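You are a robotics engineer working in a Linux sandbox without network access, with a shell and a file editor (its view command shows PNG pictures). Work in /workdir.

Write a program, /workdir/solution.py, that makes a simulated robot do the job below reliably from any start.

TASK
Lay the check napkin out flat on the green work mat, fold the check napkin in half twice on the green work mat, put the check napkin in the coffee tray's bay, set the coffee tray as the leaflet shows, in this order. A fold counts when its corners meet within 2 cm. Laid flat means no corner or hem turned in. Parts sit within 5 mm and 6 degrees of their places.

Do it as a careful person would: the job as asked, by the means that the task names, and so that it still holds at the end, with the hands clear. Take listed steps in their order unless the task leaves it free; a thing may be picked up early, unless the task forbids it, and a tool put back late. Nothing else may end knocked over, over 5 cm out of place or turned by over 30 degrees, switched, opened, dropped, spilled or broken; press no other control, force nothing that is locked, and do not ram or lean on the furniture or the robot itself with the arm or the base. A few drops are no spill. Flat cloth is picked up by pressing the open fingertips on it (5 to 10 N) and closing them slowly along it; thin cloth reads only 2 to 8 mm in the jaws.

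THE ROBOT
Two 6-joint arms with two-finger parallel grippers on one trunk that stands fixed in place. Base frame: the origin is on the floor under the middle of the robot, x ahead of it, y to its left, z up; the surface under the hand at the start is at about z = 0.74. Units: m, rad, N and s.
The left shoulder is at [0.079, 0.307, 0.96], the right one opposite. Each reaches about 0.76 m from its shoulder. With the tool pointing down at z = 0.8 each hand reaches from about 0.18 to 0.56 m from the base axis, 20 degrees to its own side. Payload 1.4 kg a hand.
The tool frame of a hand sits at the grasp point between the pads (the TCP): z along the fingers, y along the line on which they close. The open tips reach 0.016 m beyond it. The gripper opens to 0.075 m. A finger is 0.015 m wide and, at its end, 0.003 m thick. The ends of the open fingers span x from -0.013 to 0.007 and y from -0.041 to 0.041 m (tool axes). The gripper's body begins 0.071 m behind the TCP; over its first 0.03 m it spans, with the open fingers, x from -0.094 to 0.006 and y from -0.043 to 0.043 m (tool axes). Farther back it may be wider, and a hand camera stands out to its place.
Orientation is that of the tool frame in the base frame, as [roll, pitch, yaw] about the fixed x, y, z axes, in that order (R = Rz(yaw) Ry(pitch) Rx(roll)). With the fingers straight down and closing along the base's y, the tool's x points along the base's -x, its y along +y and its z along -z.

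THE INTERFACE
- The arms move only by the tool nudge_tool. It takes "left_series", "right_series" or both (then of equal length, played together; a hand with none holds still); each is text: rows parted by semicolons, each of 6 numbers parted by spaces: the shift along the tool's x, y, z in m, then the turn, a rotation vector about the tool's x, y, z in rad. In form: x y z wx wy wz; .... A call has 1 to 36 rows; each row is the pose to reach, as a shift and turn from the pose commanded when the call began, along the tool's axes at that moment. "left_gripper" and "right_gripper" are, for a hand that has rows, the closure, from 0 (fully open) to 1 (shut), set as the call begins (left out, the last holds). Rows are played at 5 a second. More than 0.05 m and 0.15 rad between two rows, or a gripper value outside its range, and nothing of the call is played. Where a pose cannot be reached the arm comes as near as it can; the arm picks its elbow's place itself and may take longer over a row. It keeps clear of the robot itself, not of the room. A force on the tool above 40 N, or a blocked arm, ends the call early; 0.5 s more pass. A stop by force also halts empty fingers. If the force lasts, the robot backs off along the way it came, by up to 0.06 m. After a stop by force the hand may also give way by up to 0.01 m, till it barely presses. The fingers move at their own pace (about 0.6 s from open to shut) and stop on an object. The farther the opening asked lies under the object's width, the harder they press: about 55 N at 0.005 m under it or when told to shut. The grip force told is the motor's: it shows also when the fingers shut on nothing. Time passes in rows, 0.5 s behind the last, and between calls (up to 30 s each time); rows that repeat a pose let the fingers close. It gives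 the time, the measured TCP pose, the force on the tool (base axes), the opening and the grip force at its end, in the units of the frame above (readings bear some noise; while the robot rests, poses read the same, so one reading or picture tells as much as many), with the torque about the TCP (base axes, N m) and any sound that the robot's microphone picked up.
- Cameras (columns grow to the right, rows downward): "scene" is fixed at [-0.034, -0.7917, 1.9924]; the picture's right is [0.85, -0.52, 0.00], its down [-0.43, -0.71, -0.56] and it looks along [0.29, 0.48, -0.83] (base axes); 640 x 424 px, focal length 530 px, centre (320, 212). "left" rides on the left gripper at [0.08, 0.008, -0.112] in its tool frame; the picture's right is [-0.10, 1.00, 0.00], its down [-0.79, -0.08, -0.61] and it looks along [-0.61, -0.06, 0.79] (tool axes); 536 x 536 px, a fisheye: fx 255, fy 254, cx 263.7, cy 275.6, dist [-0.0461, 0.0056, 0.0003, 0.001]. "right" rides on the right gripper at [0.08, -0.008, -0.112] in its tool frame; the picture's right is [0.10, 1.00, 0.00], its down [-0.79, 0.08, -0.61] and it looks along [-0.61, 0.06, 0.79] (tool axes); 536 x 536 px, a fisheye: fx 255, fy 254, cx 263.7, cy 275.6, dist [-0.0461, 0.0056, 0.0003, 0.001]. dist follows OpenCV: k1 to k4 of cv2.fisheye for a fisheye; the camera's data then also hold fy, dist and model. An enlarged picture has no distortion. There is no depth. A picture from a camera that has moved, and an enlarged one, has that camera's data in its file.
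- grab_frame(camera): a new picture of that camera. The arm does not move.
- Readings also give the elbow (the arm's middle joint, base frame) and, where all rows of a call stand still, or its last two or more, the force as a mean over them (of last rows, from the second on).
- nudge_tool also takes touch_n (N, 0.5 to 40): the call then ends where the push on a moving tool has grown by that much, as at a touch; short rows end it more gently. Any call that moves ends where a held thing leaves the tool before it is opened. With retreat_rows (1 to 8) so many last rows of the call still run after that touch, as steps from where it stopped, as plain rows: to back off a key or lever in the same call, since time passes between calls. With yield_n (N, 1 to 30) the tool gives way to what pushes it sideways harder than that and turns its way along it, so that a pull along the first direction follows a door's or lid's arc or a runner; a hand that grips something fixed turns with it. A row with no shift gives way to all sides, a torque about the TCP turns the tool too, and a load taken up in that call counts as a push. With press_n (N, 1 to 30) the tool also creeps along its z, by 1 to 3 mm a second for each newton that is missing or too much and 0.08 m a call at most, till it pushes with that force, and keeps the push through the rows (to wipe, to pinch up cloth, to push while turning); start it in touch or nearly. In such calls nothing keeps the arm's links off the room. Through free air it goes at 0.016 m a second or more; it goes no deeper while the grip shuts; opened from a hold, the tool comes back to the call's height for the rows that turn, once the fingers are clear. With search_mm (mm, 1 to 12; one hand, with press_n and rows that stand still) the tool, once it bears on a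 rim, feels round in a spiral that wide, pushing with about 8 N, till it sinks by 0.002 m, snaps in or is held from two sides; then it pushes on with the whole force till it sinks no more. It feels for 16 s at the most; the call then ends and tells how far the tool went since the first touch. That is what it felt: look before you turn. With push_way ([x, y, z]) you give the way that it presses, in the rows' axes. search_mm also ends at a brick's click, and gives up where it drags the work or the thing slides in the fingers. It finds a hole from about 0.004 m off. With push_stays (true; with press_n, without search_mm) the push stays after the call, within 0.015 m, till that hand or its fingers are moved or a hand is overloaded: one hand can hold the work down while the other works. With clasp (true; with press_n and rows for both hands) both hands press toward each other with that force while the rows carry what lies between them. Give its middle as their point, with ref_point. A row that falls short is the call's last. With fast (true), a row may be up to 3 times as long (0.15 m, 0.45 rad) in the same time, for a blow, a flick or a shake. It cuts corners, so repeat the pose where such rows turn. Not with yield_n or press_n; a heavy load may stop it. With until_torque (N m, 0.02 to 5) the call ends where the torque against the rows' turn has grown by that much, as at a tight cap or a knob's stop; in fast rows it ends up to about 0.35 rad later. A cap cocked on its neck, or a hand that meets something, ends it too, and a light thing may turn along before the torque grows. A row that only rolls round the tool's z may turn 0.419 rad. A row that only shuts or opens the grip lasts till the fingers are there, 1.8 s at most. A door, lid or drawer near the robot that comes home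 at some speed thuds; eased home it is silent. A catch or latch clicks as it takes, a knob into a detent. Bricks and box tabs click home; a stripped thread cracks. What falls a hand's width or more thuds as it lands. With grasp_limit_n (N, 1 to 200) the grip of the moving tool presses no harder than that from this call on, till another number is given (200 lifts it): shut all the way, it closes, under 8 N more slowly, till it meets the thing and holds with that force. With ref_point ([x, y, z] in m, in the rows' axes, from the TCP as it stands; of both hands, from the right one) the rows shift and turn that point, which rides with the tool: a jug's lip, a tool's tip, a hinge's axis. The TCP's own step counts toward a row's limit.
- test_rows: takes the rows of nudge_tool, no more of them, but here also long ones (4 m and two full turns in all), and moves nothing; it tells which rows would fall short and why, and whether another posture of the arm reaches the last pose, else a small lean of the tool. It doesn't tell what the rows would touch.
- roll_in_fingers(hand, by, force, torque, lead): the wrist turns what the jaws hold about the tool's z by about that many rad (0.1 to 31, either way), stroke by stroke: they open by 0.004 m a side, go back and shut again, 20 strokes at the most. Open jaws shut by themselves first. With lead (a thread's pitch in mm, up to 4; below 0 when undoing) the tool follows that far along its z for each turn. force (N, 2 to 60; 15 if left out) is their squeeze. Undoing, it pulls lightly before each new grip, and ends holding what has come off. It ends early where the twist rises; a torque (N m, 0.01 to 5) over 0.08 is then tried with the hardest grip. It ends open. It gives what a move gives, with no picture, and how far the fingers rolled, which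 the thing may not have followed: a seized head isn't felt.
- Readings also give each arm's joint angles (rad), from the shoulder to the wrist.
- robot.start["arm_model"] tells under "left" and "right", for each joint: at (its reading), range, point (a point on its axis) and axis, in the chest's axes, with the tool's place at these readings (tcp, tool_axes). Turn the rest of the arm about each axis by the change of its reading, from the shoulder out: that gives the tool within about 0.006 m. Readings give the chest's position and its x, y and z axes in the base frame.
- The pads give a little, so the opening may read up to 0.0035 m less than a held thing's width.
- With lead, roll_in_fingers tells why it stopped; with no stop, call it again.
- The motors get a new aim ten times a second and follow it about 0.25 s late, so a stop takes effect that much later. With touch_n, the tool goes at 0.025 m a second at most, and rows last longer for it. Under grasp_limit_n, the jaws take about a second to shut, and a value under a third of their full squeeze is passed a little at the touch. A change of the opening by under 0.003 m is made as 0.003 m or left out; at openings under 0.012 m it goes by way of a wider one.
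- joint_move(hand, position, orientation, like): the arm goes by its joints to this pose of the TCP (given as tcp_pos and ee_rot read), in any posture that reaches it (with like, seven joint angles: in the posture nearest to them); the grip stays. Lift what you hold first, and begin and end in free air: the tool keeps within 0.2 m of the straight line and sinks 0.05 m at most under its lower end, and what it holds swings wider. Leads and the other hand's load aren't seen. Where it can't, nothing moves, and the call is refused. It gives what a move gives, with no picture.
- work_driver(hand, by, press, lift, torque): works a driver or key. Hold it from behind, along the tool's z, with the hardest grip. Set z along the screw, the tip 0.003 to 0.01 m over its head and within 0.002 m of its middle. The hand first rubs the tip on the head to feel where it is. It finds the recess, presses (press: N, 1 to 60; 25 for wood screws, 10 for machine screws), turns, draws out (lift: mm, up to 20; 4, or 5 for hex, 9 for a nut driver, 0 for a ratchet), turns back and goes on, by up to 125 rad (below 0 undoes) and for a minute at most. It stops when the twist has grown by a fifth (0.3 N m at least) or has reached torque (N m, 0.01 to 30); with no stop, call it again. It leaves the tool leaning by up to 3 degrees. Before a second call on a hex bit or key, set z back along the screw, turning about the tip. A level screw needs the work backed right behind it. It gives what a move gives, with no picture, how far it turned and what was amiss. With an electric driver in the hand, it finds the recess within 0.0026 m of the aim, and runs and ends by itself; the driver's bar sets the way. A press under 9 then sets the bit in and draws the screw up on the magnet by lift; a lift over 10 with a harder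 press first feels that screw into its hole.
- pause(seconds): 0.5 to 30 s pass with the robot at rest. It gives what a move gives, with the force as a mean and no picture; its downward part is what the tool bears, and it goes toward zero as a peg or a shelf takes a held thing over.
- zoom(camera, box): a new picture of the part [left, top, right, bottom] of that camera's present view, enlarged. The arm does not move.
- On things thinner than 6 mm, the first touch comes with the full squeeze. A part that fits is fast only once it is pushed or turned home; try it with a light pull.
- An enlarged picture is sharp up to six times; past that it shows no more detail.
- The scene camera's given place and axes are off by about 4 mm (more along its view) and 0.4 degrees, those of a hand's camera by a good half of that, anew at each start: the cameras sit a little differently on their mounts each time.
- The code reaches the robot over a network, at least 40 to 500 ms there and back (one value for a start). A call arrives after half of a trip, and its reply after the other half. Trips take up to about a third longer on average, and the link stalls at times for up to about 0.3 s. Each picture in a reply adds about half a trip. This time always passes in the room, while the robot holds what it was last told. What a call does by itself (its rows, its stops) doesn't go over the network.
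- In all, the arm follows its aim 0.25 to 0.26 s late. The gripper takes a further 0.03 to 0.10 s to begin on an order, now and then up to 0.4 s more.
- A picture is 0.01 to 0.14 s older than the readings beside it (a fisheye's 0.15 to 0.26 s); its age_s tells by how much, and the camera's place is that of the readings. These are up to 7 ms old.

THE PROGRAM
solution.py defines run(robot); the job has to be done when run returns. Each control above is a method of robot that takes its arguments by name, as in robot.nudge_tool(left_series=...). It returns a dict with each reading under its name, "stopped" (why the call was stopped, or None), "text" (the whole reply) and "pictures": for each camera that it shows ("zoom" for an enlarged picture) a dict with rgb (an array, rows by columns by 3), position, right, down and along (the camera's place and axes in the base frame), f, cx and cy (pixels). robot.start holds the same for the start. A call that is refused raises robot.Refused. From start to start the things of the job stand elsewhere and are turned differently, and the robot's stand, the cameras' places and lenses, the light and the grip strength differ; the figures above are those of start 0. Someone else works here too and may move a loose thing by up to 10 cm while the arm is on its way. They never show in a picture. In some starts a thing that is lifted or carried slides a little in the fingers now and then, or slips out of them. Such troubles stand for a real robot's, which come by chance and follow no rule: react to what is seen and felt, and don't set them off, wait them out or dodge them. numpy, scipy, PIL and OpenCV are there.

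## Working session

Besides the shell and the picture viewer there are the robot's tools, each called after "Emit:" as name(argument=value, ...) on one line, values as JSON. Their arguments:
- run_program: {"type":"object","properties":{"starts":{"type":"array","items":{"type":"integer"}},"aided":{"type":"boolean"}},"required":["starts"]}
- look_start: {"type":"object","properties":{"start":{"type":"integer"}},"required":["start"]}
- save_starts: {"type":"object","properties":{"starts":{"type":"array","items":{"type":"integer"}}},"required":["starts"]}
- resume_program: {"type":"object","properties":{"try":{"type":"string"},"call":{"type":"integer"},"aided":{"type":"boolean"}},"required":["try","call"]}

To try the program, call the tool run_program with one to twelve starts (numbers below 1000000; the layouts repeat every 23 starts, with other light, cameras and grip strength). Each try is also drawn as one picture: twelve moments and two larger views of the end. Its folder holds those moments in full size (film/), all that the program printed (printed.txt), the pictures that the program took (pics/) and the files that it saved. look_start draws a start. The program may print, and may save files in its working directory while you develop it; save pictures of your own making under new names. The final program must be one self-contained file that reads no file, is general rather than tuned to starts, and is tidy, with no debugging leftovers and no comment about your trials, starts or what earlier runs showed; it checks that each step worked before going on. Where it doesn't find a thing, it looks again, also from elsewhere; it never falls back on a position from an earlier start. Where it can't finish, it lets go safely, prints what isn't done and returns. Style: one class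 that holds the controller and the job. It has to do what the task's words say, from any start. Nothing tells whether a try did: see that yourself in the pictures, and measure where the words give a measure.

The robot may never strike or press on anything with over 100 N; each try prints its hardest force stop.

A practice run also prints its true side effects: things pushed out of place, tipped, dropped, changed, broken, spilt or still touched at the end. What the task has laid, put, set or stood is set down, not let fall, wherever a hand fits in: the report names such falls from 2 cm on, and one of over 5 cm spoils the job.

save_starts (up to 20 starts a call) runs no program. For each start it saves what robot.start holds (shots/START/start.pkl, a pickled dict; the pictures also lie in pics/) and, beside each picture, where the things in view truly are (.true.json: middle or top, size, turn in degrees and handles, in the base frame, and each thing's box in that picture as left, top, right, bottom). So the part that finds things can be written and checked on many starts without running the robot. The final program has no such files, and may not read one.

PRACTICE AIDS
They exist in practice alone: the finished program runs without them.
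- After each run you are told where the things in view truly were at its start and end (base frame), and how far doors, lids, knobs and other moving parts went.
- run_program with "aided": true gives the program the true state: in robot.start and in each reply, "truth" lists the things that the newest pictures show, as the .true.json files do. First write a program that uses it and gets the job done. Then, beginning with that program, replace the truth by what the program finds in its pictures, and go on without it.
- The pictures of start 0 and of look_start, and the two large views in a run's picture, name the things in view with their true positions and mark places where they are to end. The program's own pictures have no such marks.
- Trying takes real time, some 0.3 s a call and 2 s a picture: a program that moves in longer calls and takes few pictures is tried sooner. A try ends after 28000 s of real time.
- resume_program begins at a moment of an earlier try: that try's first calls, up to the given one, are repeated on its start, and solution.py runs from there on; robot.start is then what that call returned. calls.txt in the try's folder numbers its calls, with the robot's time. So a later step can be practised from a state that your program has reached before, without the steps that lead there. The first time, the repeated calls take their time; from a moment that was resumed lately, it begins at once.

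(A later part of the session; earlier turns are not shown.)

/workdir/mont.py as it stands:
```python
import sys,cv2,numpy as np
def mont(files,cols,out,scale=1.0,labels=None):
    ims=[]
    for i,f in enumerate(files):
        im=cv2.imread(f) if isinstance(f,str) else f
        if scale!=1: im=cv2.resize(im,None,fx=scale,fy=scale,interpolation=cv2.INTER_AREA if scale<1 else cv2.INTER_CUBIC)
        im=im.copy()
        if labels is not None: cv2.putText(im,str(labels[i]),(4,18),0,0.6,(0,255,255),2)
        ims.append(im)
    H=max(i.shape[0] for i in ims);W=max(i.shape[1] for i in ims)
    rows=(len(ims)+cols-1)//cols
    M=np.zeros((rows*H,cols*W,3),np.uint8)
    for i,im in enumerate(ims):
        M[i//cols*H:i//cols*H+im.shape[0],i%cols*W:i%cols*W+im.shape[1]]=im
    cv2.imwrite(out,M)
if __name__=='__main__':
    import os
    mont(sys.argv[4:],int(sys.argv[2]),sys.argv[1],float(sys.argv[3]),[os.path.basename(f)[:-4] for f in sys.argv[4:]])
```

```bash
cd /workdir; cat src/dev.py; cat lib.py snaps.py big.py tops.py lr.sh
```

```text
import pickle, time
np.set_printoptions(precision=4,suppress=True,linewidth=170)
A=np.array
class Tap:
    def __init__(s,robot,job): s.r=robot; s.job=job; s.start=robot.start; s.Refused=getattr(robot,'Refused',Exception); s.n=0
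    def __getattr__(s,name):
        def f(**k):
            r=getattr(s.r,name)(**k); s.n+=1
            if r.get('truth') is not None: s.job.truth=r['truth']
            return r
        return f
class Dev(CoffeeJob):
    def __init__(s,robot):
        s.logf=open('log.txt','w'); s.t0=time.time(); s.truth=robot.start.get('truth'); s.nv=0
        CoffeeJob.__init__(s,Tap(robot,s))
    def pr(s,*a): print(*a,file=s.logf,flush=True)
    def play(s,series,opening=None,**o):
        import sys
        f=sys._getframe(1); names=[]
        while f and len(names)<3:
            if f.f_code.co_name not in('move','travel','<lambda>'): names.append(f.f_code.co_name)
            f=f.f_back
        try: CoffeeJob.play(s,series,opening,**o)
        except Trouble as e:
            s.pr('TROUBLE',e,[(k,v) for k,v in s.reply.items() if 'out of reach' in k]); raise
        finally:
            for h in series:
                p,R=s.pose(h)
                s.pr(' ','<'.join(names[:2]),'c%d'%s.robot.n,'t',s.reply['clock'],int(time.time()-s.t0),h[0],p.round(3),'err',((p-s.goal[h][0])*1000).round(0),'F',s.reply[h+'_contact_force'],'w',s.width(h),s.reply[h+'_grip_force'])
    def look(s,camera):
        v=CoffeeJob.look(s,camera); s.nv+=1
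        import sys
        d={k:x for k,x in v.items() if k!='rgb'}; d['truth']=s.truth; d['by']=sys._getframe(1).f_code.co_name; d['png']=cv2.imencode('.png',v['rgb'])[1]; d['widths']={h:s.width(h) for h in HANDS}; d['poses']={h:s.pose(h) for h in HANDS}
        pickle.dump(d,open('view%03d.pkl'%s.nv,'wb')); s.pr('  view',s.nv,camera,d['by'])
        return v
    def sight_tray(s,view,guess=None):
        t=time.process_time(); r=CoffeeJob.sight_tray(s,view,guess)
        s.pr('SIGHT',view['camera'],None if r is None else s.tray.round(4),len(s.trays),[np.r_[np.degrees(s.arms[h]['error'][:6]),1000*s.arms[h]['error'][6:]].round(1).tolist() for h in HANDS],'cpu %.1f'%(time.process_time()-t)); return r
    def thing(s,n):
        t=s.truth['things'] if isinstance(s.truth,dict) else s.truth
        return [x for x in t if x['name']==n][0]
    def nap(s,tag=''):
        n=[x for x in (s.truth['things'] if isinstance(s.truth,dict) else s.truth or []) if x['name']=='check napkin']
        if not n: return np.zeros((0,3))
        n=n[0]; s.pr('NAP',tag,n['own_corners'],n['lies_open'],n['top_z']); return np.array(n['own_corners'])

    def save(s,tag):
        d={k:v for k,v in s.__dict__.items() if k not in('robot','logf','reply','t0')}; d['calls']=s.robot.n
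        pickle.dump(d,open('state_%s.pkl'%tag,'wb')); s.pr('SAVED',tag,'call',s.robot.n,'clock',s.reply['clock'])
    def top(s,hand,place,tag='',z=1.04,back=0.12,turn=0):
        s.travel({hand:s.viewpoint(hand,A(place),z,back,turn)},hold=1); v=s.look(hand)
        im=from_above(v,grid(place,0.27,0.001),TABLE+0.002)[::-1,::-1,::-1].astype(np.uint8).copy()
        C=s.nap(tag)
        for i,c in enumerate(C): cv2.putText(im,str(i),(int(270-(c[1]-place[1])*1000)-4,int(270-(c[0]-place[0])*1000)+4),0,0.45,(255,0,0),1)
        cv2.imwrite('top%03d_%s.png'%(s.nv,tag),im); return C
    P={}
    def snap(s,tag):
        for h in s.P.get('snap',()):
            im=s.robot.grab_frame(camera=h)['pictures'][h]['rgb']; s.ns=getattr(s,'ns',0)+1
            cv2.imwrite('snap%03d_%s_%s.png'%(s.ns,h[0],tag),im[110:340,130:400,::-1])
    def find_napkin(s):
        n=CoffeeJob.find_napkin(s); C=s.nap('look')
        im=cv2.resize(np.ascontiguousarray(n['rgb'][::-1,::-1,::-1]).astype(np.uint8),None,fx=1.5,fy=1.5); top=n['places'][-1,-1]
        px=lambda p:tuple(int(x) for x in np.rint(((top-A(p)[:2])[::-1]/CELL+.5)*1.5-.5))
        for i,c in enumerate(C): cv2.putText(im,str(i),px(c+A([-.005,.005,0])),0,0.45,(255,0,0),1)
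        s.im=im; s.top_=top; s.imname='top%03d.png'%s.nv; cv2.imwrite(s.imname,im); s.save('v%d'%s.nv); return n
    def pinch(s,napkin,grips,*a,**k):
        px=lambda p:tuple(int(x) for x in np.rint(((s.top_-A(p)[:2])[::-1]/CELL+.5)*1.5-.5))
        for p,h,*l in grips.values():
            for sg in(1,-1): cv2.line(s.im,px(p+sg*.02*way(h+90)-.006*way(h)),px(p+sg*.02*way(h+90)+.01*way(h)),(0,0,0),2)
        cv2.imwrite(s.imname,s.im); return CoffeeJob.pinch(s,napkin,grips,*a,**k)
def resumed(robot,path):
    s=Dev.__new__(Dev); s.__dict__.update(pickle.load(open(path,'rb'))); s.logf=open('log.txt','w'); s.t0=time.time()
    s.robot=Tap(robot,s); s.robot.n=s.calls; s.reply=robot.start; s.__dict__.setdefault('tried',[])
    if 'home' not in s.arms['left']:
        for h,arm in s.arms.items(): arm['error']=np.zeros(12); arm['home']=inverse(arm,[0.35,0.3*SIDE[h],0.9],pointing(0))[0]
        s.calibrate(); s.calibrate(); s.mounts={h:(A([0.0804,0.0079*SIDE[h],-0.128]),None) for h in HANDS}
    return s
def variant():
    import glob
    return max(int(f.split('/')[-1][:3]) for f in glob.glob('/workdir/runs/*'))
def lay4(j,tag):
    n=[x for x in (j.truth['things'] if isinstance(j.truth,dict) else j.truth or []) if x['name']=='check napkin']
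    if not n: return
    C=A(n[0]['own_corners']); D=length(C[:,None]-C)[np.triu_indices(4,1)]
    j.pr('L',tag,'open',n[0]['lies_open'],'y',(1000*(C[:,1]-C[1,1])).round().astype(int).tolist(),'x',(1000*(C[:,0]-C[1,0])).round().astype(int).tolist(),'z',(1000*(C[:,2]-TABLE)).round().astype(int).tolist(),'D',np.sort(1000*D).round().astype(int).tolist(),'top %d'%(1000*(n[0]['top_z']-TABLE)),'hz %d'%(1000*(j.pose('right')[0][2]-TABLE)),'t',j.reply['clock'])
Dev.lay4=lay4
import glob,pickle,json
src=''.join(open(f).read() for f in sorted(glob.glob('/workdir/src/?_*.py')))
exec(src)
np.set_printoptions(precision=4,suppress=True,linewidth=170)
from mont import mont
A=np.array
def loadview(f):
    d=pickle.load(open(f,'rb')); d['rgb']=cv2.imdecode(d.pop('png'),1); return d
def things(st): return json.load(open(f'/workdir/shots/{st%23}/pics/000_scene.true.json'))['things']
def thing(t,n):
    t=t['things'] if isinstance(t,dict) else t
    r=[x for x in t if x['name']==n]; return r[0] if r else None
class Fake:
    def __init__(s,st): s.start=pickle.load(open(f'/workdir/shots/{st}/start.pkl','rb'))
    def grab_frame(s,camera): return s.start
_lv=loadview
def loadview(f):
    d=_lv(f)
    if d['camera']!='scene': d.setdefault('opening',d['widths'][d['camera']])
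    return d
def bgr(rgb): return np.ascontiguousarray(rgb[::-1,::-1,::-1]).astype(np.uint8)
def limits(v):
    out=[]
    for n,h in(('coffee tray',TRAY_HALF),('crockery tray',CROCKERY_HALF)):
        t=thing(v['truth'],n) if v.get('truth') else None
        if t: out.append((A([*t['centre'][:2],t['yaw']+90]),h+0.008))
    return out
def draw(n,k=1.5):
    rgb=n['rgb'].copy(); rgb[~n['free']]*=0.5; im=cv2.resize(bgr(rgb),None,fx=k,fy=k); top=n['places'][-1,-1]
    px=lambda p:tuple(int(x) for x in np.rint(((top-A(p)[:2])[::-1]/CELL+.5)*k-.5))
    return im,px
import cv2,glob,sys
from mont import mont
fs=[f for d in sys.argv[2:] for p in('snap','top') for f in sorted(glob.glob(glob.glob(f'runs/{d}*')[0]+f'/{p}*.png'))]
sz=cv2.imread(fs[0]).shape[1::-1] if "snap" in fs[0] else (270,230)
import os; K=float(os.environ.get("K",.8))
def ld(f):
    im=cv2.imread(f); return cv2.resize(im[70:-70,45:-45],sz,interpolation=cv2.INTER_AREA) if '/top' in f else im
mont([cv2.resize(ld(f),None,fx=K,fy=K,interpolation=cv2.INTER_AREA) for f in fs],int(sys.argv[1]),"v/a.png",1,[f[5:8]+f.split('/')[-1][4:-4] for f in fs])
from lib import *
import sys,os
ims=[];names=[]; H=float(os.environ.get('H',.2)); cell=2*H/int(os.environ.get('S',420))
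for a in sys.argv[2:]:
    r,n=a.split(':'); v=loadview(glob.glob(f'runs/{r}')[0]+'/view%03d.pkl'%int(n)); t=thing(v['truth'],'check napkin'); c=A(t['centre'][:2])
    im=bgr(from_above(v,grid(c,H,cell),TABLE+0.002)); m=len(im)//2
    for i,p in enumerate(t['own_corners']):
        q=(int(m-(p[1]-c[1])/cell),int(m-(p[0]-c[0])/cell)); cv2.circle(im,q,2,(255,0,0),-1); cv2.putText(im,'%d z%d'%(i,(p[2]-.74)*1000),(q[0]+3,q[1]+(12*i-15 if t['lies_open']<.6 else 0)),0,.4,(255,0,0),1)
    ims.append(im[:2*m-1,:2*m-1]); names.append(a+' %.2f top%d'%(t['lies_open'],(t['top_z']-.74)*1000))
mont(ims,int(sys.argv[1]),'v/a.png',1,names)
import cv2,glob,sys,numpy as np,os
K=float(os.environ.get('K',.5)); rows=[]
for d in sorted(x for a in sys.argv[1:] for x in glob.glob(f'runs/{a}*')):
    fs=sorted(glob.glob(d+'/top*.png'))[-int(os.environ.get('N',9)):]; r=[]
    for f in fs:
        im=cv2.imread(f); m=int(im.shape[0]*.1); im=cv2.resize(im[m:-m,m:-m],(int(380*K),)*2,interpolation=cv2.INTER_AREA); cv2.putText(im,d.split('start')[1]+':'+f.split('top')[1][:-4],(2,12),0,.42,(0,255,255),1); r.append(im)
    if r: rows.append(np.hstack(r))
W=max(r.shape[1] for r in rows); cv2.imwrite('v/a.png',np.vstack([np.pad(r,((0,0),(0,W-r.shape[1]),(0,0))) for r in rows]))
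#!/bin/bash
for d in $(for r in "$@"; do ls -d runs/${r}*; done); do echo == $d; grep -h "^L \|^TROUBLE\|SAVED [a-uw-z]\|^FAILED\|^SLANT\|^END\|^ATTEMPT${X:+\|$X}" $d/log.txt | cut -c1-${W:-170}; tail -n 2 $d/printed.txt | cut -c1-200; done
```

```bash
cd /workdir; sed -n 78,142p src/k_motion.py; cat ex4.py
```

```text
            raise Trouble("a pose is out of reach")
        series = {}
        for hand, (joints, _) in plans.items():
            arm, series[hand] = self.arms[hand], []
            for row in joints:
                arm["lag"] = np.clip(arm["lag"] + row - arm["joints"], -FRICTION_LAG, FRICTION_LAG)
                arm["joints"] = row
                series[hand].append(row + arm["lag"])
            if push and hand in push:
                jacobian = true_pose(arm, joints[-1:], arm["error"])[2][0]
                bend = jacobian[:, :3] @ push[hand] / STIFFNESS
                series[hand][-1] = series[hand][-1] + (len(joints) == 1) * bend
                series[hand] += [series[hand][-1] + share * bend for share in (0.5, 1.0) if len(joints) > 1]
            self.goal[hand] = rows[hand][-1]
        count = max(map(len, series.values())) + hold
        self.play({hand: joints + joints[-1:] * (count - len(joints))
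                   for hand, joints in series.items()}, opening, **options)

    def play(self, series, opening=None, slips=False, **options):
        """Send rows of joint angles as tool poses, within the limits of a row and of a call."""
        knots = {h: np.array([self.arms[h]["sent"], *rows]) for h, rows in series.items()}
        needs = []
        for hand, joints in knots.items():
            tcp, axes = forward(self.arms[hand], joints)[:2]
            needs += [length(np.diff(tcp, axis=0)) / 0.047,
                      length(rotation_vector(axes[:-1].transpose(0, 2, 1) @ axes[1:])) / 0.142]
        counts = np.maximum(np.ceil(np.max(needs, 0)), 1).astype(int)
        fine = {hand: np.vstack([np.linspace(a, b, n + 1)[1:] for a, b, n in zip(q, q[1:], counts)])
                for hand, q in knots.items()}
        for hand, width in (opening or {}).items():
            options[f"{hand}_gripper"] = float(np.clip(1 - width / JAW, 0, 1))
        for first in range(0, counts.sum(), 36):
            for hand, joints in fine.items():
                arm, joints = self.arms[hand], joints[first:first + 36]
                tcp, axes = forward(arm, joints)[:2]
                start, frame = arm["aim"]
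                rows = np.c_[(tcp - start) @ frame, rotation_vector(frame.T @ axes)]
                options[f"{hand}_series"] = ";".join(" ".join(f"{v:.6f}" for v in row) for row in rows)
                arm.update(sent=joints[-1], aim=(tcp[-1], axes[-1]))
            self.reply = self.robot.nudge_tool(**options)
            if self.reply["stopped"] or (counts.sum() > 1 and any("out of reach" in key for key in self.reply)):
                for hand in series:
                    self.take_reading_as_goal(hand)
                if slips and "left the tool" in (self.reply["stopped"] or ""):
                    self.pr("SLIP")
                    return self.play({hand: [joints[-1]] for hand, joints in fine.items()})
                raise Trouble(self.reply["stopped"] or "an arm fell short")

    def jaws(self, opening, rows=1, **options):
        self.play({hand: [self.arms[hand]["sent"]] * rows for hand in opening}, opening, **options)

    def settle(self, hands, within=0.002, tries=3):
        """Work against the joints' friction till the fingertips stand over their goals."""
        for _ in range(tries):
            series = {}
            for hand in hands:
                arm, (tip, axes) = self.arms[hand], self.pose(hand)
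                want, want_axes, jacobian = (x[0] for x in true_pose(arm, arm["joints"][None], arm["error"]))
                if length((want - tip) * [1, 1, 0.4]) > within:
                    miss = np.linalg.solve(jacobian.T, np.r_[want - tip, rotation_vector(want_axes @ axes.T)])
                    trail = (arm["sent"] - arm["joints"] + miss) * np.sign(miss)
                    lag = np.sign(miss) * np.clip(trail, 0.7 * FRICTION_LAG, 3 * FRICTION_LAG)
                    arm["lag"] = np.where(np.abs(miss) > 0.002, lag, arm["sent"] - arm["joints"])
                    series[hand] = [arm["joints"] + arm["lag"]]
            if not series:
def ends(n):
    start,end=sorted(side_middles(n),key=lambda m:m[1])[::3]; across=unit(end-start); return start,end,across,heading_of(across)-90
def fold1(j,n,tilt=-40,low=.05,op=.02,zend=.006):
    middles=side_middles(n); first=(middles@way(90)).argmax(); line=heading_of(middles[first]-middles[first-2])
    grips={h:(middles[first-1+SIDE[h]]-SIDE[h]*.012*way(line),line+90+90*SIDE[h],10) for h in HANDS}
    grips=j.pinch(n,grips,.04); left,right=(j.goal[h][0][:2] for h in HANDS); span=length(left-right)
    j.move(j.held(grips,(left+right)/2,.205,span,line),pace=.025); j.nap('hang')
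    end=A([j.work[0]+.01,min(j.work[1],-.04)])
    steps=[(.225+low,.19,0),(.195+low,.16,0),(.13+low,.115,.3),(.055+low,.055,1),(low,.018,1),(.005,.012,1),(0,zend,1)]
    poses=[{h:(tip,rotation([0,np.radians(tilt)*k,0])@ax) for h,(tip,ax) in j.held(grips,end+[s,0],z,span,90).items()} for s,z,k in steps]
    j.move(poses[0],pace=.035,hold=3); j.move({h:[p[h] for p in poses[1:5]] for h in HANDS},pace=.028); j.nap('low')
    j.move({h:[p[h] for p in poses[5:]] for h in HANDS},pace=.02); j.nap('down'); j.snap('down'); j.let_go(op); j.napkin_at=end+[NAPKIN/4,0]
def valley(j,n,short=0.):
    h='right'; start,end,across,heading=ends(n); grip=j.scoop(n,start,across,2)
    r=(length(end-start)-short)/2-(SCOOP-.005)
    j.move({h:[standing(grip+r*(1-np.cos(a))*across,.012+.85*r*np.sin(a)**1.3,heading) for a in np.radians([15,35,60,90,120,145,165,180])]},pace=.02)
    j.snap('down'); j.nap('down'); j.napkin_at=end-.08*across; return grip+2*r*across,across,heading
def sweep(j,h,p,across,heading,path,op=.05,tilt=0):
    axes=pointing(heading,0,tilt)
    j.move({h:[(at_height(p+s*across,TABLE+z)+op/2*axes[:,1],axes) for s,z in path]},pace=.015); j.snap('swept')
def arcsweep(j,n):
    p,across,heading=valley(j,n); j.jaws({'right':.05})
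    sweep(j,'right',p,across,heading,[(-.025,.012),(-.01,.014),(.005,.022),(.025,.024),(.04,.016),(.042,.005)]); j.move({'right':j.raised('right')})
def pinned(j,n,z=.009):
    p,across,heading=valley(j,n); j.jaws({'right':.05}); j.move({'right':j.raised('right',TABLE+.06)}); j.nap('free')
    axes=pointing(heading,0,20); pin=lambda z:(at_height(p-.10*across,TABLE+z)-.025*axes[:,1],axes)
    j.move({'right':[pin(.06),pin(.02)]}); j.move({'right':pin(.006)},pace=.015,push={'right':-4*UP})
    j.travel({'left':(at_height(p+(-.045+.035)*across,TABLE+.05),pointing(heading))},opening={'left':.07})
    sweep(j,'left',p,across,heading,[(-.045,z)],.07); j.settle(['left'])
    sweep(j,'left',p,across,heading,[(.065,z)],.07); j.nap('swept')
    j.move({h:j.raised(h) for h in HANDS})
def rel(j,tag):
    C=j.nap(); j.pr('REL',tag,[(1000*(C[a]-C[b])).round().astype(int).tolist() for a,b in((0,3),(1,2),(1,0),(2,3))]); dist(j,tag)
```

```bash
cd /workdir; ls runs | tail -30; ls runs/086_start1; cat runs/086_start1/log.txt | cut -c1-190 | head -80
```

```text
065_start0
065_start11
065_start17
065_start3
065_start6
066_start6
067_start6
068_start6
069_start6
070_start6
071_start6
072_start6
073_start6
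074_start6
075_start6
076_start6
077_start6
078_start6
079_start6
080_start6
081_start6
082_start1
082_start2
082_start4
082_start5
082_start7
083_start1
084_start4
085_start5
086_start1
calls.txt
film
film.png
log.txt
pics
printed.txt
snap001_r_press.png
snap002_r_shut.png
snap003_r_down.png
snap004_r_pinned.png
snap005_r_stroked.png
snap006_r_pinned.png
snap007_r_stroked.png
snap008_r_pinned.png
snap009_r_stroked.png
solution.py
state_v25.pkl
state_v28.pkl
top025.png
top028.png
view025.pkl
view026.pkl
view027.pkl
view028.pkl
  find_napkin<find_napkin c164 t 244.8 1 l [0.256 0.437 0.968] err [-1. -0. -2.] F [-1.0, -0.6, -1.9] w 0.0197 0.1
  find_napkin<find_napkin c164 t 244.8 1 r [ 0.283 -0.128  1.04 ] err [ 0. -0. -0.] F [0.4, 0.2, 0.3] w 0.0198 0.0
  view 25 right find_napkin
NAP look [[0.455, 0.109, 0.741], [0.456, 0.105, 0.741], [0.458, -0.229, 0.742], [0.455, -0.223, 0.741]] 0.51 0.749
SAVED v25 call 165 clock 244.8
QUAD area 0.53 [[0.296, -0.222], [0.459, -0.222], [0.462, 0.112], [0.296, 0.118]] short [0.    0.002 0.005 0.001] stray 0.003 sides [0.163 0.167 0.335 0.341]
L start open 0.51 y [4, 0, -334, -328] x [-1, 0, 2, -1] z [1, 1, 2, 1] D [4, 7, 328, 332, 334, 338] top 9 hz 299 t 244.8
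SLANT 2
  hover<fold_over c166 t 248.6 5 l [0.256 0.437 0.968] err [-1. -0. -2.] F [-1.1, -0.3, -0.4] w 0.0197 0.1
  hover<fold_over c166 t 248.6 5 r [0.379 0.062 0.825] err [ 0. -2.  0.] F [-0.8, -0.7, 0.5] w 0.0538 0.0
  view 26 right refined
SHIFT right [-0.0012 -0.0052] 0.98258895
  hover<scoop c168 t 251.5 9 l [0.256 0.437 0.968] err [-1. -0. -2.] F [-0.3, -1.0, -1.1] w 0.0197 0.0
  hover<scoop c168 t 251.5 9 r [ 0.378 -0.201  0.821] err [ 0. -0. -4.] F [-0.3, -1.1, 1.4] w 0.0538 0.0
  view 27 right refined
SHIFT right [-0.0027 -0.0058] 0.9830277
  pinch<pinch c170 t 253.1 12 r [ 0.374 -0.208  0.761] err [-0. -2. -1.] F [-0.4, -1.0, 1.3] w 0.0538 0.0
  press_on_cloth<pinch c171 t 254.5 14 r [ 0.375 -0.208  0.739] err [-2. -2. -3.] F [0.5, 0.2, 7.9] w 0.0538 0.0
  press_on_cloth<work_jaws c173 t 255.5 18 r [ 0.374 -0.205  0.739] err [-2. -6. -3.] F [-1.4, -2.3, 7.3] w 0.0538 0.1
  jaws<work_jaws c174 t 256.9 22 r [ 0.374 -0.203  0.739] err [-3. -4. -3.] F [-1.5, -2.4, 7.8] w 0.0395 0.9
  press_on_cloth<work_jaws c175 t 257.8 25 r [ 0.374 -0.197  0.74 ] err [-2. -5. -2.] F [-1.3, -2.1, 6.3] w 0.0392 0.0
  jaws<work_jaws c176 t 259.2 28 r [ 0.375 -0.193  0.739] err [-2. -1. -3.] F [0.6, -0.5, 6.0] w 0.0259 0.1
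  press_on_cloth<work_jaws c177 t 260.0 30 r [ 0.374 -0.191  0.74 ] err [-2. -6. -2.] F [-0.6, -3.2, 7.6] w 0.0258 0.1
  jaws<work_jaws c178 t 261.4 33 r [ 0.374 -0.189  0.74 ] err [-2. -4. -2.] F [-0.5, -1.3, 7.6] w 0.0127 4.4
  press_on_cloth<work_jaws c179 t 262.2 34 r [ 0.374 -0.185  0.74 ] err [-3. -7. -2.] F [-1.1, -2.9, 8.2] w 0.0125 3.6
  jaws<work_jaws c180 t 264.2 39 r [ 0.374 -0.187  0.74 ] err [-3. -8. -2.] F [-1.4, -1.8, 6.7] w 0.0028 29.8
  jaws<pinch c181 t 265.0 40 r [ 0.374 -0.187  0.74 ] err [-3. -8. -2.] F [-1.5, -2.6, 7.4] w 0.0028 30.7
  jaws<pinch c182 t 265.8 42 r [ 0.374 -0.186  0.74 ] err [-3. -8. -2.] F [-0.7, -2.6, 7.2] w 0.0024 57.5
  pinch<pinch c184 t 267.1 46 r [ 0.374 -0.181  0.751] err [-3. -2. -1.] F [-1.6, -0.5, -0.2] w 0.0024 58.2
W [0.0024]
  fold_over<f c185 t 271.8 59 r [0.378 0.059 0.755] err [ 1. -0.  2.] F [-0.1, -1.0, -0.4] w 0.0024 57.5
L down open 0.24 y [6, 0, -45, -49] x [-1, 0, -3, -4] z [1, 2, 9, 8] D [4, 6, 46, 50, 52, 56] top 40 hz 15 t 271.8
  jaws<fold_over c187 t 273.0 63 r [0.38  0.061 0.755] err [3. 2. 2.] F [0.1, 0.0, 1.1] w 0.0304 0.1
  fold_over<f c188 t 274.0 65 r [0.376 0.057 0.797] err [-1. -2. -3.] F [-1.1, -1.7, -0.6] w 0.0304 0.0
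L open open 0.24 y [6, 0, -55, -48] x [-2, 0, -4, -2] z [1, 2, 5, 5] D [6, 7, 48, 54, 55, 61] top 49 hz 56 t 274.0
  stroke_out<fold_over c189 t 275.4 67 l [0.256 0.438 0.968] err [-1.  1. -2.] F [-1.1, -0.7, -1.1] w 0.0197 0.0
  stroke_out<fold_over c189 t 275.4 67 r [0.378 0.015 0.773] err [ 1. -2. -2.] F [-0.1, 0.3, -0.4] w 0.0 39.7
  press_on_cloth<stroke_out c190 t 277.1 69 r [0.378 0.015 0.742] err [-0. -4. -0.] F [-0.9, -0.5, 7.3] w 0.0 40.3
  press_on_cloth<work_jaws c192 t 278.6 74 r [0.378 0.022 0.742] err [-1. -6.  0.] F [0.0, -1.2, 10.4] w 0.018 0.1
  press_on_cloth<work_jaws c193 t 279.9 77 r [0.377 0.027 0.743] err [-2. -9.  1.] F [0.1, -3.7, 7.8] w 0.0358 0.2
  press_on_cloth<work_jaws c194 t 281.2 81 r [0.377 0.035 0.743] err [ -2. -10.   1.] F [-0.3, -3.1, 8.3] w 0.0538 0.0
  press_on_cloth<work_jaws c195 t 282.6 85 r [0.377 0.042 0.742] err [ -2. -13.   0.] F [-0.8, -4.1, 8.8] w 0.0714 0.1
  stroke_out<fold_over c197 t 284.0 89 r [0.38  0.053 0.802] err [ 1. -2.  2.] F [-0.1, 0.2, -0.8] w 0.0718 0.1
L stroked open 0.25 y [6, 0, 28, 14] x [-2, 0, -15, -18] z [1, 1, 1, 12] D [6, 18, 21, 25, 26, 32] top 29 hz 61 t 284.0
  stroke_out<fold_over c198 t 288.0 92 l [0.44  0.034 0.776] err [0. 0. 1.] F [-3.8, 1.1, 0.6] w 0.0 45.0
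  stroke_out<fold_over c198 t 288.0 92 r [ 0.254 -0.436  0.97 ] err [-3.  2. -0.] F [-0.8, -0.3, -0.5] w 0.0718 0.2
  press_on_cloth<stroke_out c199 t 289.7 95 l [0.441 0.033 0.745] err [-0.  0.  3.] F [4.4, -1.3, 10.8] w 0.0 44.4
  press_on_cloth<work_jaws c201 t 291.2 101 l [0.441 0.041 0.746] err [ 0. -1.  4.] F [2.8, -0.6, 7.6] w 0.018 0.1
  press_on_cloth<work_jaws c202 t 292.5 104 l [0.441 0.046 0.745] err [ 0. -5.  3.] F [2.1, -1.4, 7.5] w 0.0359 0.0
  press_on_cloth<work_jaws c203 t 293.9 107 l [0.441 0.052 0.745] err [ 0. -8.  3.] F [2.4, -1.6, 7.4] w 0.054 0.0
  press_on_cloth<work_jaws c204 t 295.2 110 l [0.442 0.059 0.745] err [  1. -10.   3.] F [1.5, -1.7, 8.6] w 0.072 0.4
  stroke_out<fold_over c206 t 296.6 113 l [0.441 0.066 0.803] err [ 0. -3.  3.] F [-1.9, 0.8, -0.1] w 0.072 0.1
L stroked open 0.26 y [6, 0, 29, 16] x [-2, 0, -13, -17] z [1, 1, 1, 8] D [6, 15, 19, 24, 25, 32] top 29 hz 229 t 296.6
  stroke_out<fold_over c207 t 298.6 115 l [0.375 0.052 0.776] err [-2. -2.  1.] F [-2.4, 1.5, 0.4] w 0.0 40.4
  stroke_out<fold_over c207 t 298.6 115 r [ 0.254 -0.436  0.97 ] err [-2.  1. -0.] F [-0.1, 0.3, -0.2] w 0.0718 0.0
  settle<stroke_out c208 t 299.4 115 l [0.377 0.053 0.773] err [ 0. -1. -2.] F [-1.7, 2.6, 0.8] w 0.0 41.4
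  press_on_cloth<stroke_out c209 t 301.0 118 l [0.378 0.054 0.745] err [-1.  1.  3.] F [-0.5, -0.9, 9.6] w 0.0 41.0
  press_on_cloth<work_jaws c211 t 302.6 123 l [0.378 0.061 0.745] err [-1. -2.  3.] F [1.2, -1.9, 10.1] w 0.0179 0.0
  press_on_cloth<work_jaws c212 t 303.5 125 l [0.378 0.066 0.745] err [-0. -5.  3.] F [1.3, -1.6, 8.1] w 0.0359 0.0
  press_on_cloth<work_jaws c213 t 304.8 128 l [0.378 0.072 0.745] err [-1. -8.  3.] F [0.7, -1.7, 8.3] w 0.054 0.3
  press_on_cloth<work_jaws c214 t 306.2 131 l [0.378 0.079 0.744] err [ -1. -10.   2.] F [0.5, -1.5, 7.4] w 0.072 0.2
  stroke_out<fold_over c216 t 307.6 136 l [0.379 0.087 0.802] err [-0. -2.  2.] F [-1.1, 1.2, -0.8] w 0.072 0.0
L stroked open 0.26 y [7, 0, 29, 14] x [-2, 0, -13, -14] z [1, 1, 1, 13] D [7, 18, 19, 23, 25, 32] top 29 hz 229 t 307.6
  find_napkin<find_napkin c217 t 311.2 138 l [0.256 0.438 0.972] err [-1.  0.  2.] F [-1.3, -1.7, -0.7] w 0.072 0.1
  find_napkin<find_napkin c217 t 311.2 138 r [ 0.296 -0.053  1.038] err [ 1.  1. -2.] F [-1.0, -1.2, -1.4] w 0.0718 0.1
  view 28 right find_napkin
NAP look [[0.451, 0.077, 0.741], [0.453, 0.07, 0.741], [0.44, 0.099, 0.741], [0.439, 0.084, 0.753]] 0.26 0.769
SAVED v28 call 218 clock 311.2
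QUAD area 0.26 [[0.29, -0.073], [0.454, -0.078], [0.454, 0.111], [0.29, 0.071]] short [0.    0.003 0.017 0.001] stray 0.010 sides [0.143 0.164 0.169 0.189]
L end open 0.26 y [7, 0, 29, 14] x [-2, 0, -13, -14] z [1, 1, 1, 13] D [7, 18, 19, 23, 25, 32] top 29 hz 298 t 311.2
```

```bash
cd /workdir; W=200 ./lr.sh 074 075 082_start1 082_start4; K=1 python3 snaps.py 5 086; ls runs/075_start6 runs/074_start6 runs/062_start19
```

```text
== runs/074_start6
L start y [-3, 0, 5, -3] x [-2, 0, -7, -18] z [1, 1, 7, 10] y1 0.036 max 20 top 19 hand [ 0.285 -0.114  1.04 ] 0.0497
L up y [-8, 0, 4, 16] x [-4, 0, -19, -36] z [19, 16, 43, 43] y1 0.004 max 47 top 43 hand [ 0.411 -0.04   0.753] 0.0035
L drag y [5, 0, 27, 41] x [-4, 0, 6, 14] z [63, 60, 91, 98] y1 -0.436 max 57 top 97 hand [ 0.399 -0.398  0.803] 0.0035
L in y [4, 0, 16, 35] x [-5, 0, 0, 9] z [18, 14, 53, 58] y1 -0.619 max 56 top 58 hand [ 0.401 -0.59   0.766] 0.0035
L open y [5, 0, -1, 9] x [-18, 0, 0, 2] z [7, 7, 10, 11] y1 -0.622 max 20 top 31 hand [ 0.402 -0.592  0.766] 0.0597
L bay y [5, 0, -1, 9] x [-18, 0, 0, 2] z [7, 7, 10, 11] y1 -0.622 max 20 top 31 hand [ 0.304 -0.485  1.041] 0.0597
SAVED bay call 196 clock 297.2
L glide y [5, 0, -1, 9] x [-18, 0, 0, 2] z [7, 7, 10, 11] y1 -0.622 max 20 top 31 hand [ 0.401 -0.554  0.76 ] 0.0
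L glide y [5, 0, -1, 9] x [-18, 0, 0, 2] z [7, 7, 10, 11] y1 -0.622 max 20 top 31 hand [ 0.401 -0.583  0.762] 0.0
L glide y [4, 0, -1, 7] x [-18, 0, 1, 2] z [6, 7, 8, 11] y1 -0.622 max 20 top 28 hand [ 0.401 -0.613  0.761] 0.0
L glide y [4, 0, -1, 7] x [-18, 0, 1, 2] z [7, 7, 8, 12] y1 -0.622 max 20 top 28 hand [ 0.402 -0.644  0.761] 0.0
L swept y [4, 0, -1, 7] x [-18, 0, 1, 2] z [7, 7, 8, 12] y1 -0.622 max 20 top 28 hand [ 0.304 -0.485  1.041] 0.0
== runs/075_start6
L scooped y [8, 0, -309, -299] x [-24, 0, 18, 16] z [18, 5, 2, 1] y1 0.015 max 320 top 34 hand [ 0.372 -0.01   0.746] 0.003
L down y [7, 0, -72, -62] x [-12, 0, 11, 9] z [12, 26, 2, 1] y1 -0.222 max 82 top 44 hand [ 0.376 -0.244  0.751] 0.003
L glide y [6, 0, -74, -64] x [-10, 0, 8, 6] z [15, 20, 2, 1] y1 -0.220 max 83 top 32 hand [ 0.374 -0.251  0.748] 0.0505
L glide y [15, 0, -52, -42] x [-12, 0, 11, 9] z [36, 41, 2, 1] y1 -0.242 max 78 top 41 hand [ 0.374 -0.275  0.757] 0.0505
L glide y [15, 0, 5, 15] x [-8, 0, 10, 8] z [29, 5, 1, 1] y1 -0.299 max 34 top 29 hand [ 0.373 -0.3    0.755] 0.0505
L glide y [15, 0, 5, 15] x [-5, 0, 10, 8] z [26, 5, 1, 1] y1 -0.299 max 30 top 26 hand [ 0.373 -0.329  0.755] 0.0505
L fold2 y [15, 0, 5, 15] x [-5, 0, 10, 8] z [26, 5, 1, 1] y1 -0.299 max 30 top 26 hand [ 0.262 -0.242  1.04 ] 0.0505
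L up y [8, 0, 5, 17] x [-11, 0, 7, 4] z [37, 15, 14, 12] y1 -0.296 max 30 top 37 hand [ 0.405 -0.211  0.748] 0.0051
L drag y [15, 0, -4, 0] x [-7, 0, 6, 14] z [74, 51, 50, 41] y1 -0.437 max 41 top 85 hand [ 0.398 -0.399  0.8  ] 0.0046
L in y [6, 0, -2, 3] x [3, 0, 4, 9] z [42, 17, 15, 7] y1 -0.617 max 35 top 52 hand [ 0.403 -0.591  0.767] 0.0046
L open y [1, 0, -3, 1] x [6, 0, 4, 8] z [16, 8, 7, 7] y1 -0.616 max 10 top 23 hand [ 0.404 -0.592  0.766] 0.0597
L bay y [1, 0, -3, 1] x [6, 0, 4, 8] z [16, 8, 7, 7] y1 -0.616 max 10 top 23 hand [ 0.303 -0.481  1.039] 0.0597
SAVED bay call 170 clock 249.5
L glide y [1, 0, -3, 1] x [6, 0, 4, 8] z [16, 8, 7, 7] y1 -0.616 max 10 top 23 hand [ 0.403 -0.554  0.76 ] 0.0
L glide y [1, 0, -3, 1] x [6, 0, 4, 8] z [16, 8, 7, 7] y1 -0.616 max 10 top 23 hand [ 0.403 -0.583  0.761] 0.0
L glide y [1, 0, -3, 1] x [6, 0, 5, 9] z [16, 8, 7, 7] y1 -0.616 max 10 top 23 hand [ 0.402 -0.614  0.762] 0.0
L glide y [1, 0, -3, 1] x [6, 0, 5, 9] z [16, 8, 7, 7] y1 -0.616 max 10 top 23 hand [ 0.404 -0.646  0.762] 0.0
L swept y [1, 0, -3, 1] x [6, 0, 5, 9] z [16, 8, 7, 7] y1 -0.616 max 10 top 23 hand [ 0.306 -0.482  1.042] 0.0
== runs/082_start1
L folds None open 0.2 y [117, 0, -106, -20] x [31, 0, -117, 38] z [3, 0, 1, 11] D [44, 121, 137, 158, 178, 268] top 75 hz 298 t 42.8
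L folds None open 0.57 y [144, 0, -299, -127] x [-195, 0, -134, -53] z [1, 1, 1, 9] D [138, 190, 242, 306, 328, 447] top 23 hz 301 t 84.6
L folds 0 open 0.97 y [4, 0, -334, -325] x [-322, 0, 10, -321] z [1, 1, 1, 1] D [322, 329, 331, 334, 457, 474] top 7 hz 298 t 131.9
L folds None open 0.51 y [11, 0, -334, -322] x [-14, 0, 3, 1] z [1, 1, 1, 1] D [12, 18, 322, 333, 334, 345] top 14 hz 297 t 164.4
L folds 0 open 0.99 y [-3, 0, -334, -334] x [-328, 0, 8, -324] z [1, 1, 1, 2] D [328, 331, 332, 334, 465, 472] top 5 hz 300 t 208.4
L folds 1 open 0.51 y [4, 0, -334, -328] x [-1, 0, 2, -1] z [1, 1, 2, 1] D [4, 7, 328, 332, 334, 338] top 9 hz 299 t 243.2
SLANT -2
L down open 0.24 y [5, 0, -72, -67] x [-5, 0, 13, 10] z [4, 16, 2, 1] D [6, 14, 69, 74, 74, 79] top 39 hz 12 t 270.7
L swept open 0.24 y [26, 0, -45, -39] x [-2, 0, 8, 5] z [5, 23, 3, 1] D [7, 32, 45, 50, 65, 72] top 29 hz 13 t 276.2
L stroked open 0.25 y [56, 0, 4, 10] x [2, 0, 5, 3] z [6, 18, 2, 1] D [6, 17, 20, 46, 52, 57] top 29 hz 14 t 280.7
L folds 2 open 0.25 y [57, 0, 5, 11] x [2, 0, 4, 2] z [6, 16, 2, 1] D [6, 15, 19, 46, 52, 58] top 29 hz 299 t 286.0
L bay open 0.24 y [-1, 0, -3, 9] x [55, 0, 8, 10] z [21, 13, 7, 7] D [10, 12, 15, 48, 49, 56] top 34 hz 300 t 316.7
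SAVED bay call 215 clock 316.7
== runs/082_start4
L folds None open 0.19 y [118, 0, -95, -7] x [30, 0, -119, 31] z [3, 0, 1, 30] D [44, 122, 128, 152, 176, 260] top 71 hz 296 t 42.5
L folds None open 0.53 y [162, 0, -234, -126] x [-185, 0, -143, -71] z [1, 1, 3, 6] D [130, 145, 246, 274, 310, 398] top 25 hz 299 t 90.2
L folds None open 0.96 y [36, 0, -306, -290] x [-315, 0, 12, -313] z [1, 1, 1, 1] D [306, 317, 325, 326, 427, 473] top 10 hz 300 t 137.6
L folds None open 0.96 y [39, 0, -310, -269] x [-324, 0, -29, -318] z [3, 0, 1, 1] D [292, 308, 311, 326, 417, 457] top 15 hz 297 t 188.5
L folds 0 open 0.96 y [11, 0, -328, -318] x [-318, 0, 6, -319] z [7, 1, 1, 1] D [318, 325, 328, 329, 450, 469] top 12 hz 300 t 238.2
L folds None open 0.5 y [15, 0, -327, -313] x [-1, 0, -18, -3] z [1, 5, 3, 7] D [16, 21, 313, 328, 328, 342] top 12 hz 297 t 273.9
L folds 0 open 0.99 y [-1, 0, -337, -329] x [-327, 0, 3, -330] z [2, 1, 1, 1] D [327, 328, 333, 337, 466, 471] top 7 hz 298 t 324.3
L folds 1 open 0.51 y [3, 0, -336, -329] x [-2, 0, -5, -5] z [1, 2, 1, 1] D [4, 7, 329, 332, 336, 339] top 9 hz 296 t 354.2
SLANT -0
L down open 0.26 y [16, 0, -79, -73] x [-7, 0, 10, 11] z [6, 23, 1, 1] D [6, 24, 77, 83, 91, 97] top 34 hz 12 t 382.8
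L swept open 0.26 y [11, 0, -50, -43] x [-1, 0, 1, 1] z [15, 18, 1, 1] D [7, 11, 46, 53, 56, 63] top 18 hz 14 t 388.5
L stroked open 0.26 y [11, 0, -50, -43] x [-1, 0, 1, 1] z [14, 17, 1, 1] D [7, 11, 46, 53, 56, 62] top 17 hz 15 t 393.6
L folds 2 open 0.26 y [11, 0, -50, -43] x [-1, 0, 1, 2] z [14, 17, 1, 1] D [7, 11, 46, 53, 56, 62] top 17 hz 301 t 398.6
L bay open 0.25 y [-4, 0, -1, -2] x [12, 0, -52, -45] z [19, 20, 7, 7] D [7, 13, 47, 54, 58, 65] top 22 hz 300 t 431.4
SAVED bay call 261 clock 431.4
runs/074_start6:
calls.txt
film
film.png
log.txt
pics
printed.txt
snap001_r_press.png
snap002_r_shut.png
snap003_r_drag.png
snap004_r_in.png
snap005_r_open.png
snap006_r_swept.png
solution.py
state_bay.pkl
state_v28.pkl
top028.png
top030_bay.png
top031_swept.png
view028.pkl
view029.pkl
view030.pkl
view031.pkl

runs/075_start6:
calls.txt
film
film.png
log.txt
pics
printed.txt
snap001_r_press.png
snap002_r_shut.png
snap003_r_down.png
snap004_r_swept.png
snap005_r_press.png
snap006_r_shut.png
snap007_r_drag.png
snap008_r_in.png
snap009_r_open.png
snap010_r_swept.png
solution.py
state_bay.pkl
state_v19.pkl
state_v22.pkl
top019.png
top022.png
top024_bay.png
top025_swept.png
view019.pkl
view020.pkl
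view021.pkl
view022.pkl
view023.pkl
view024.pkl
view025.pklls: cannot access 'runs/062_start19': No such file or directory
```

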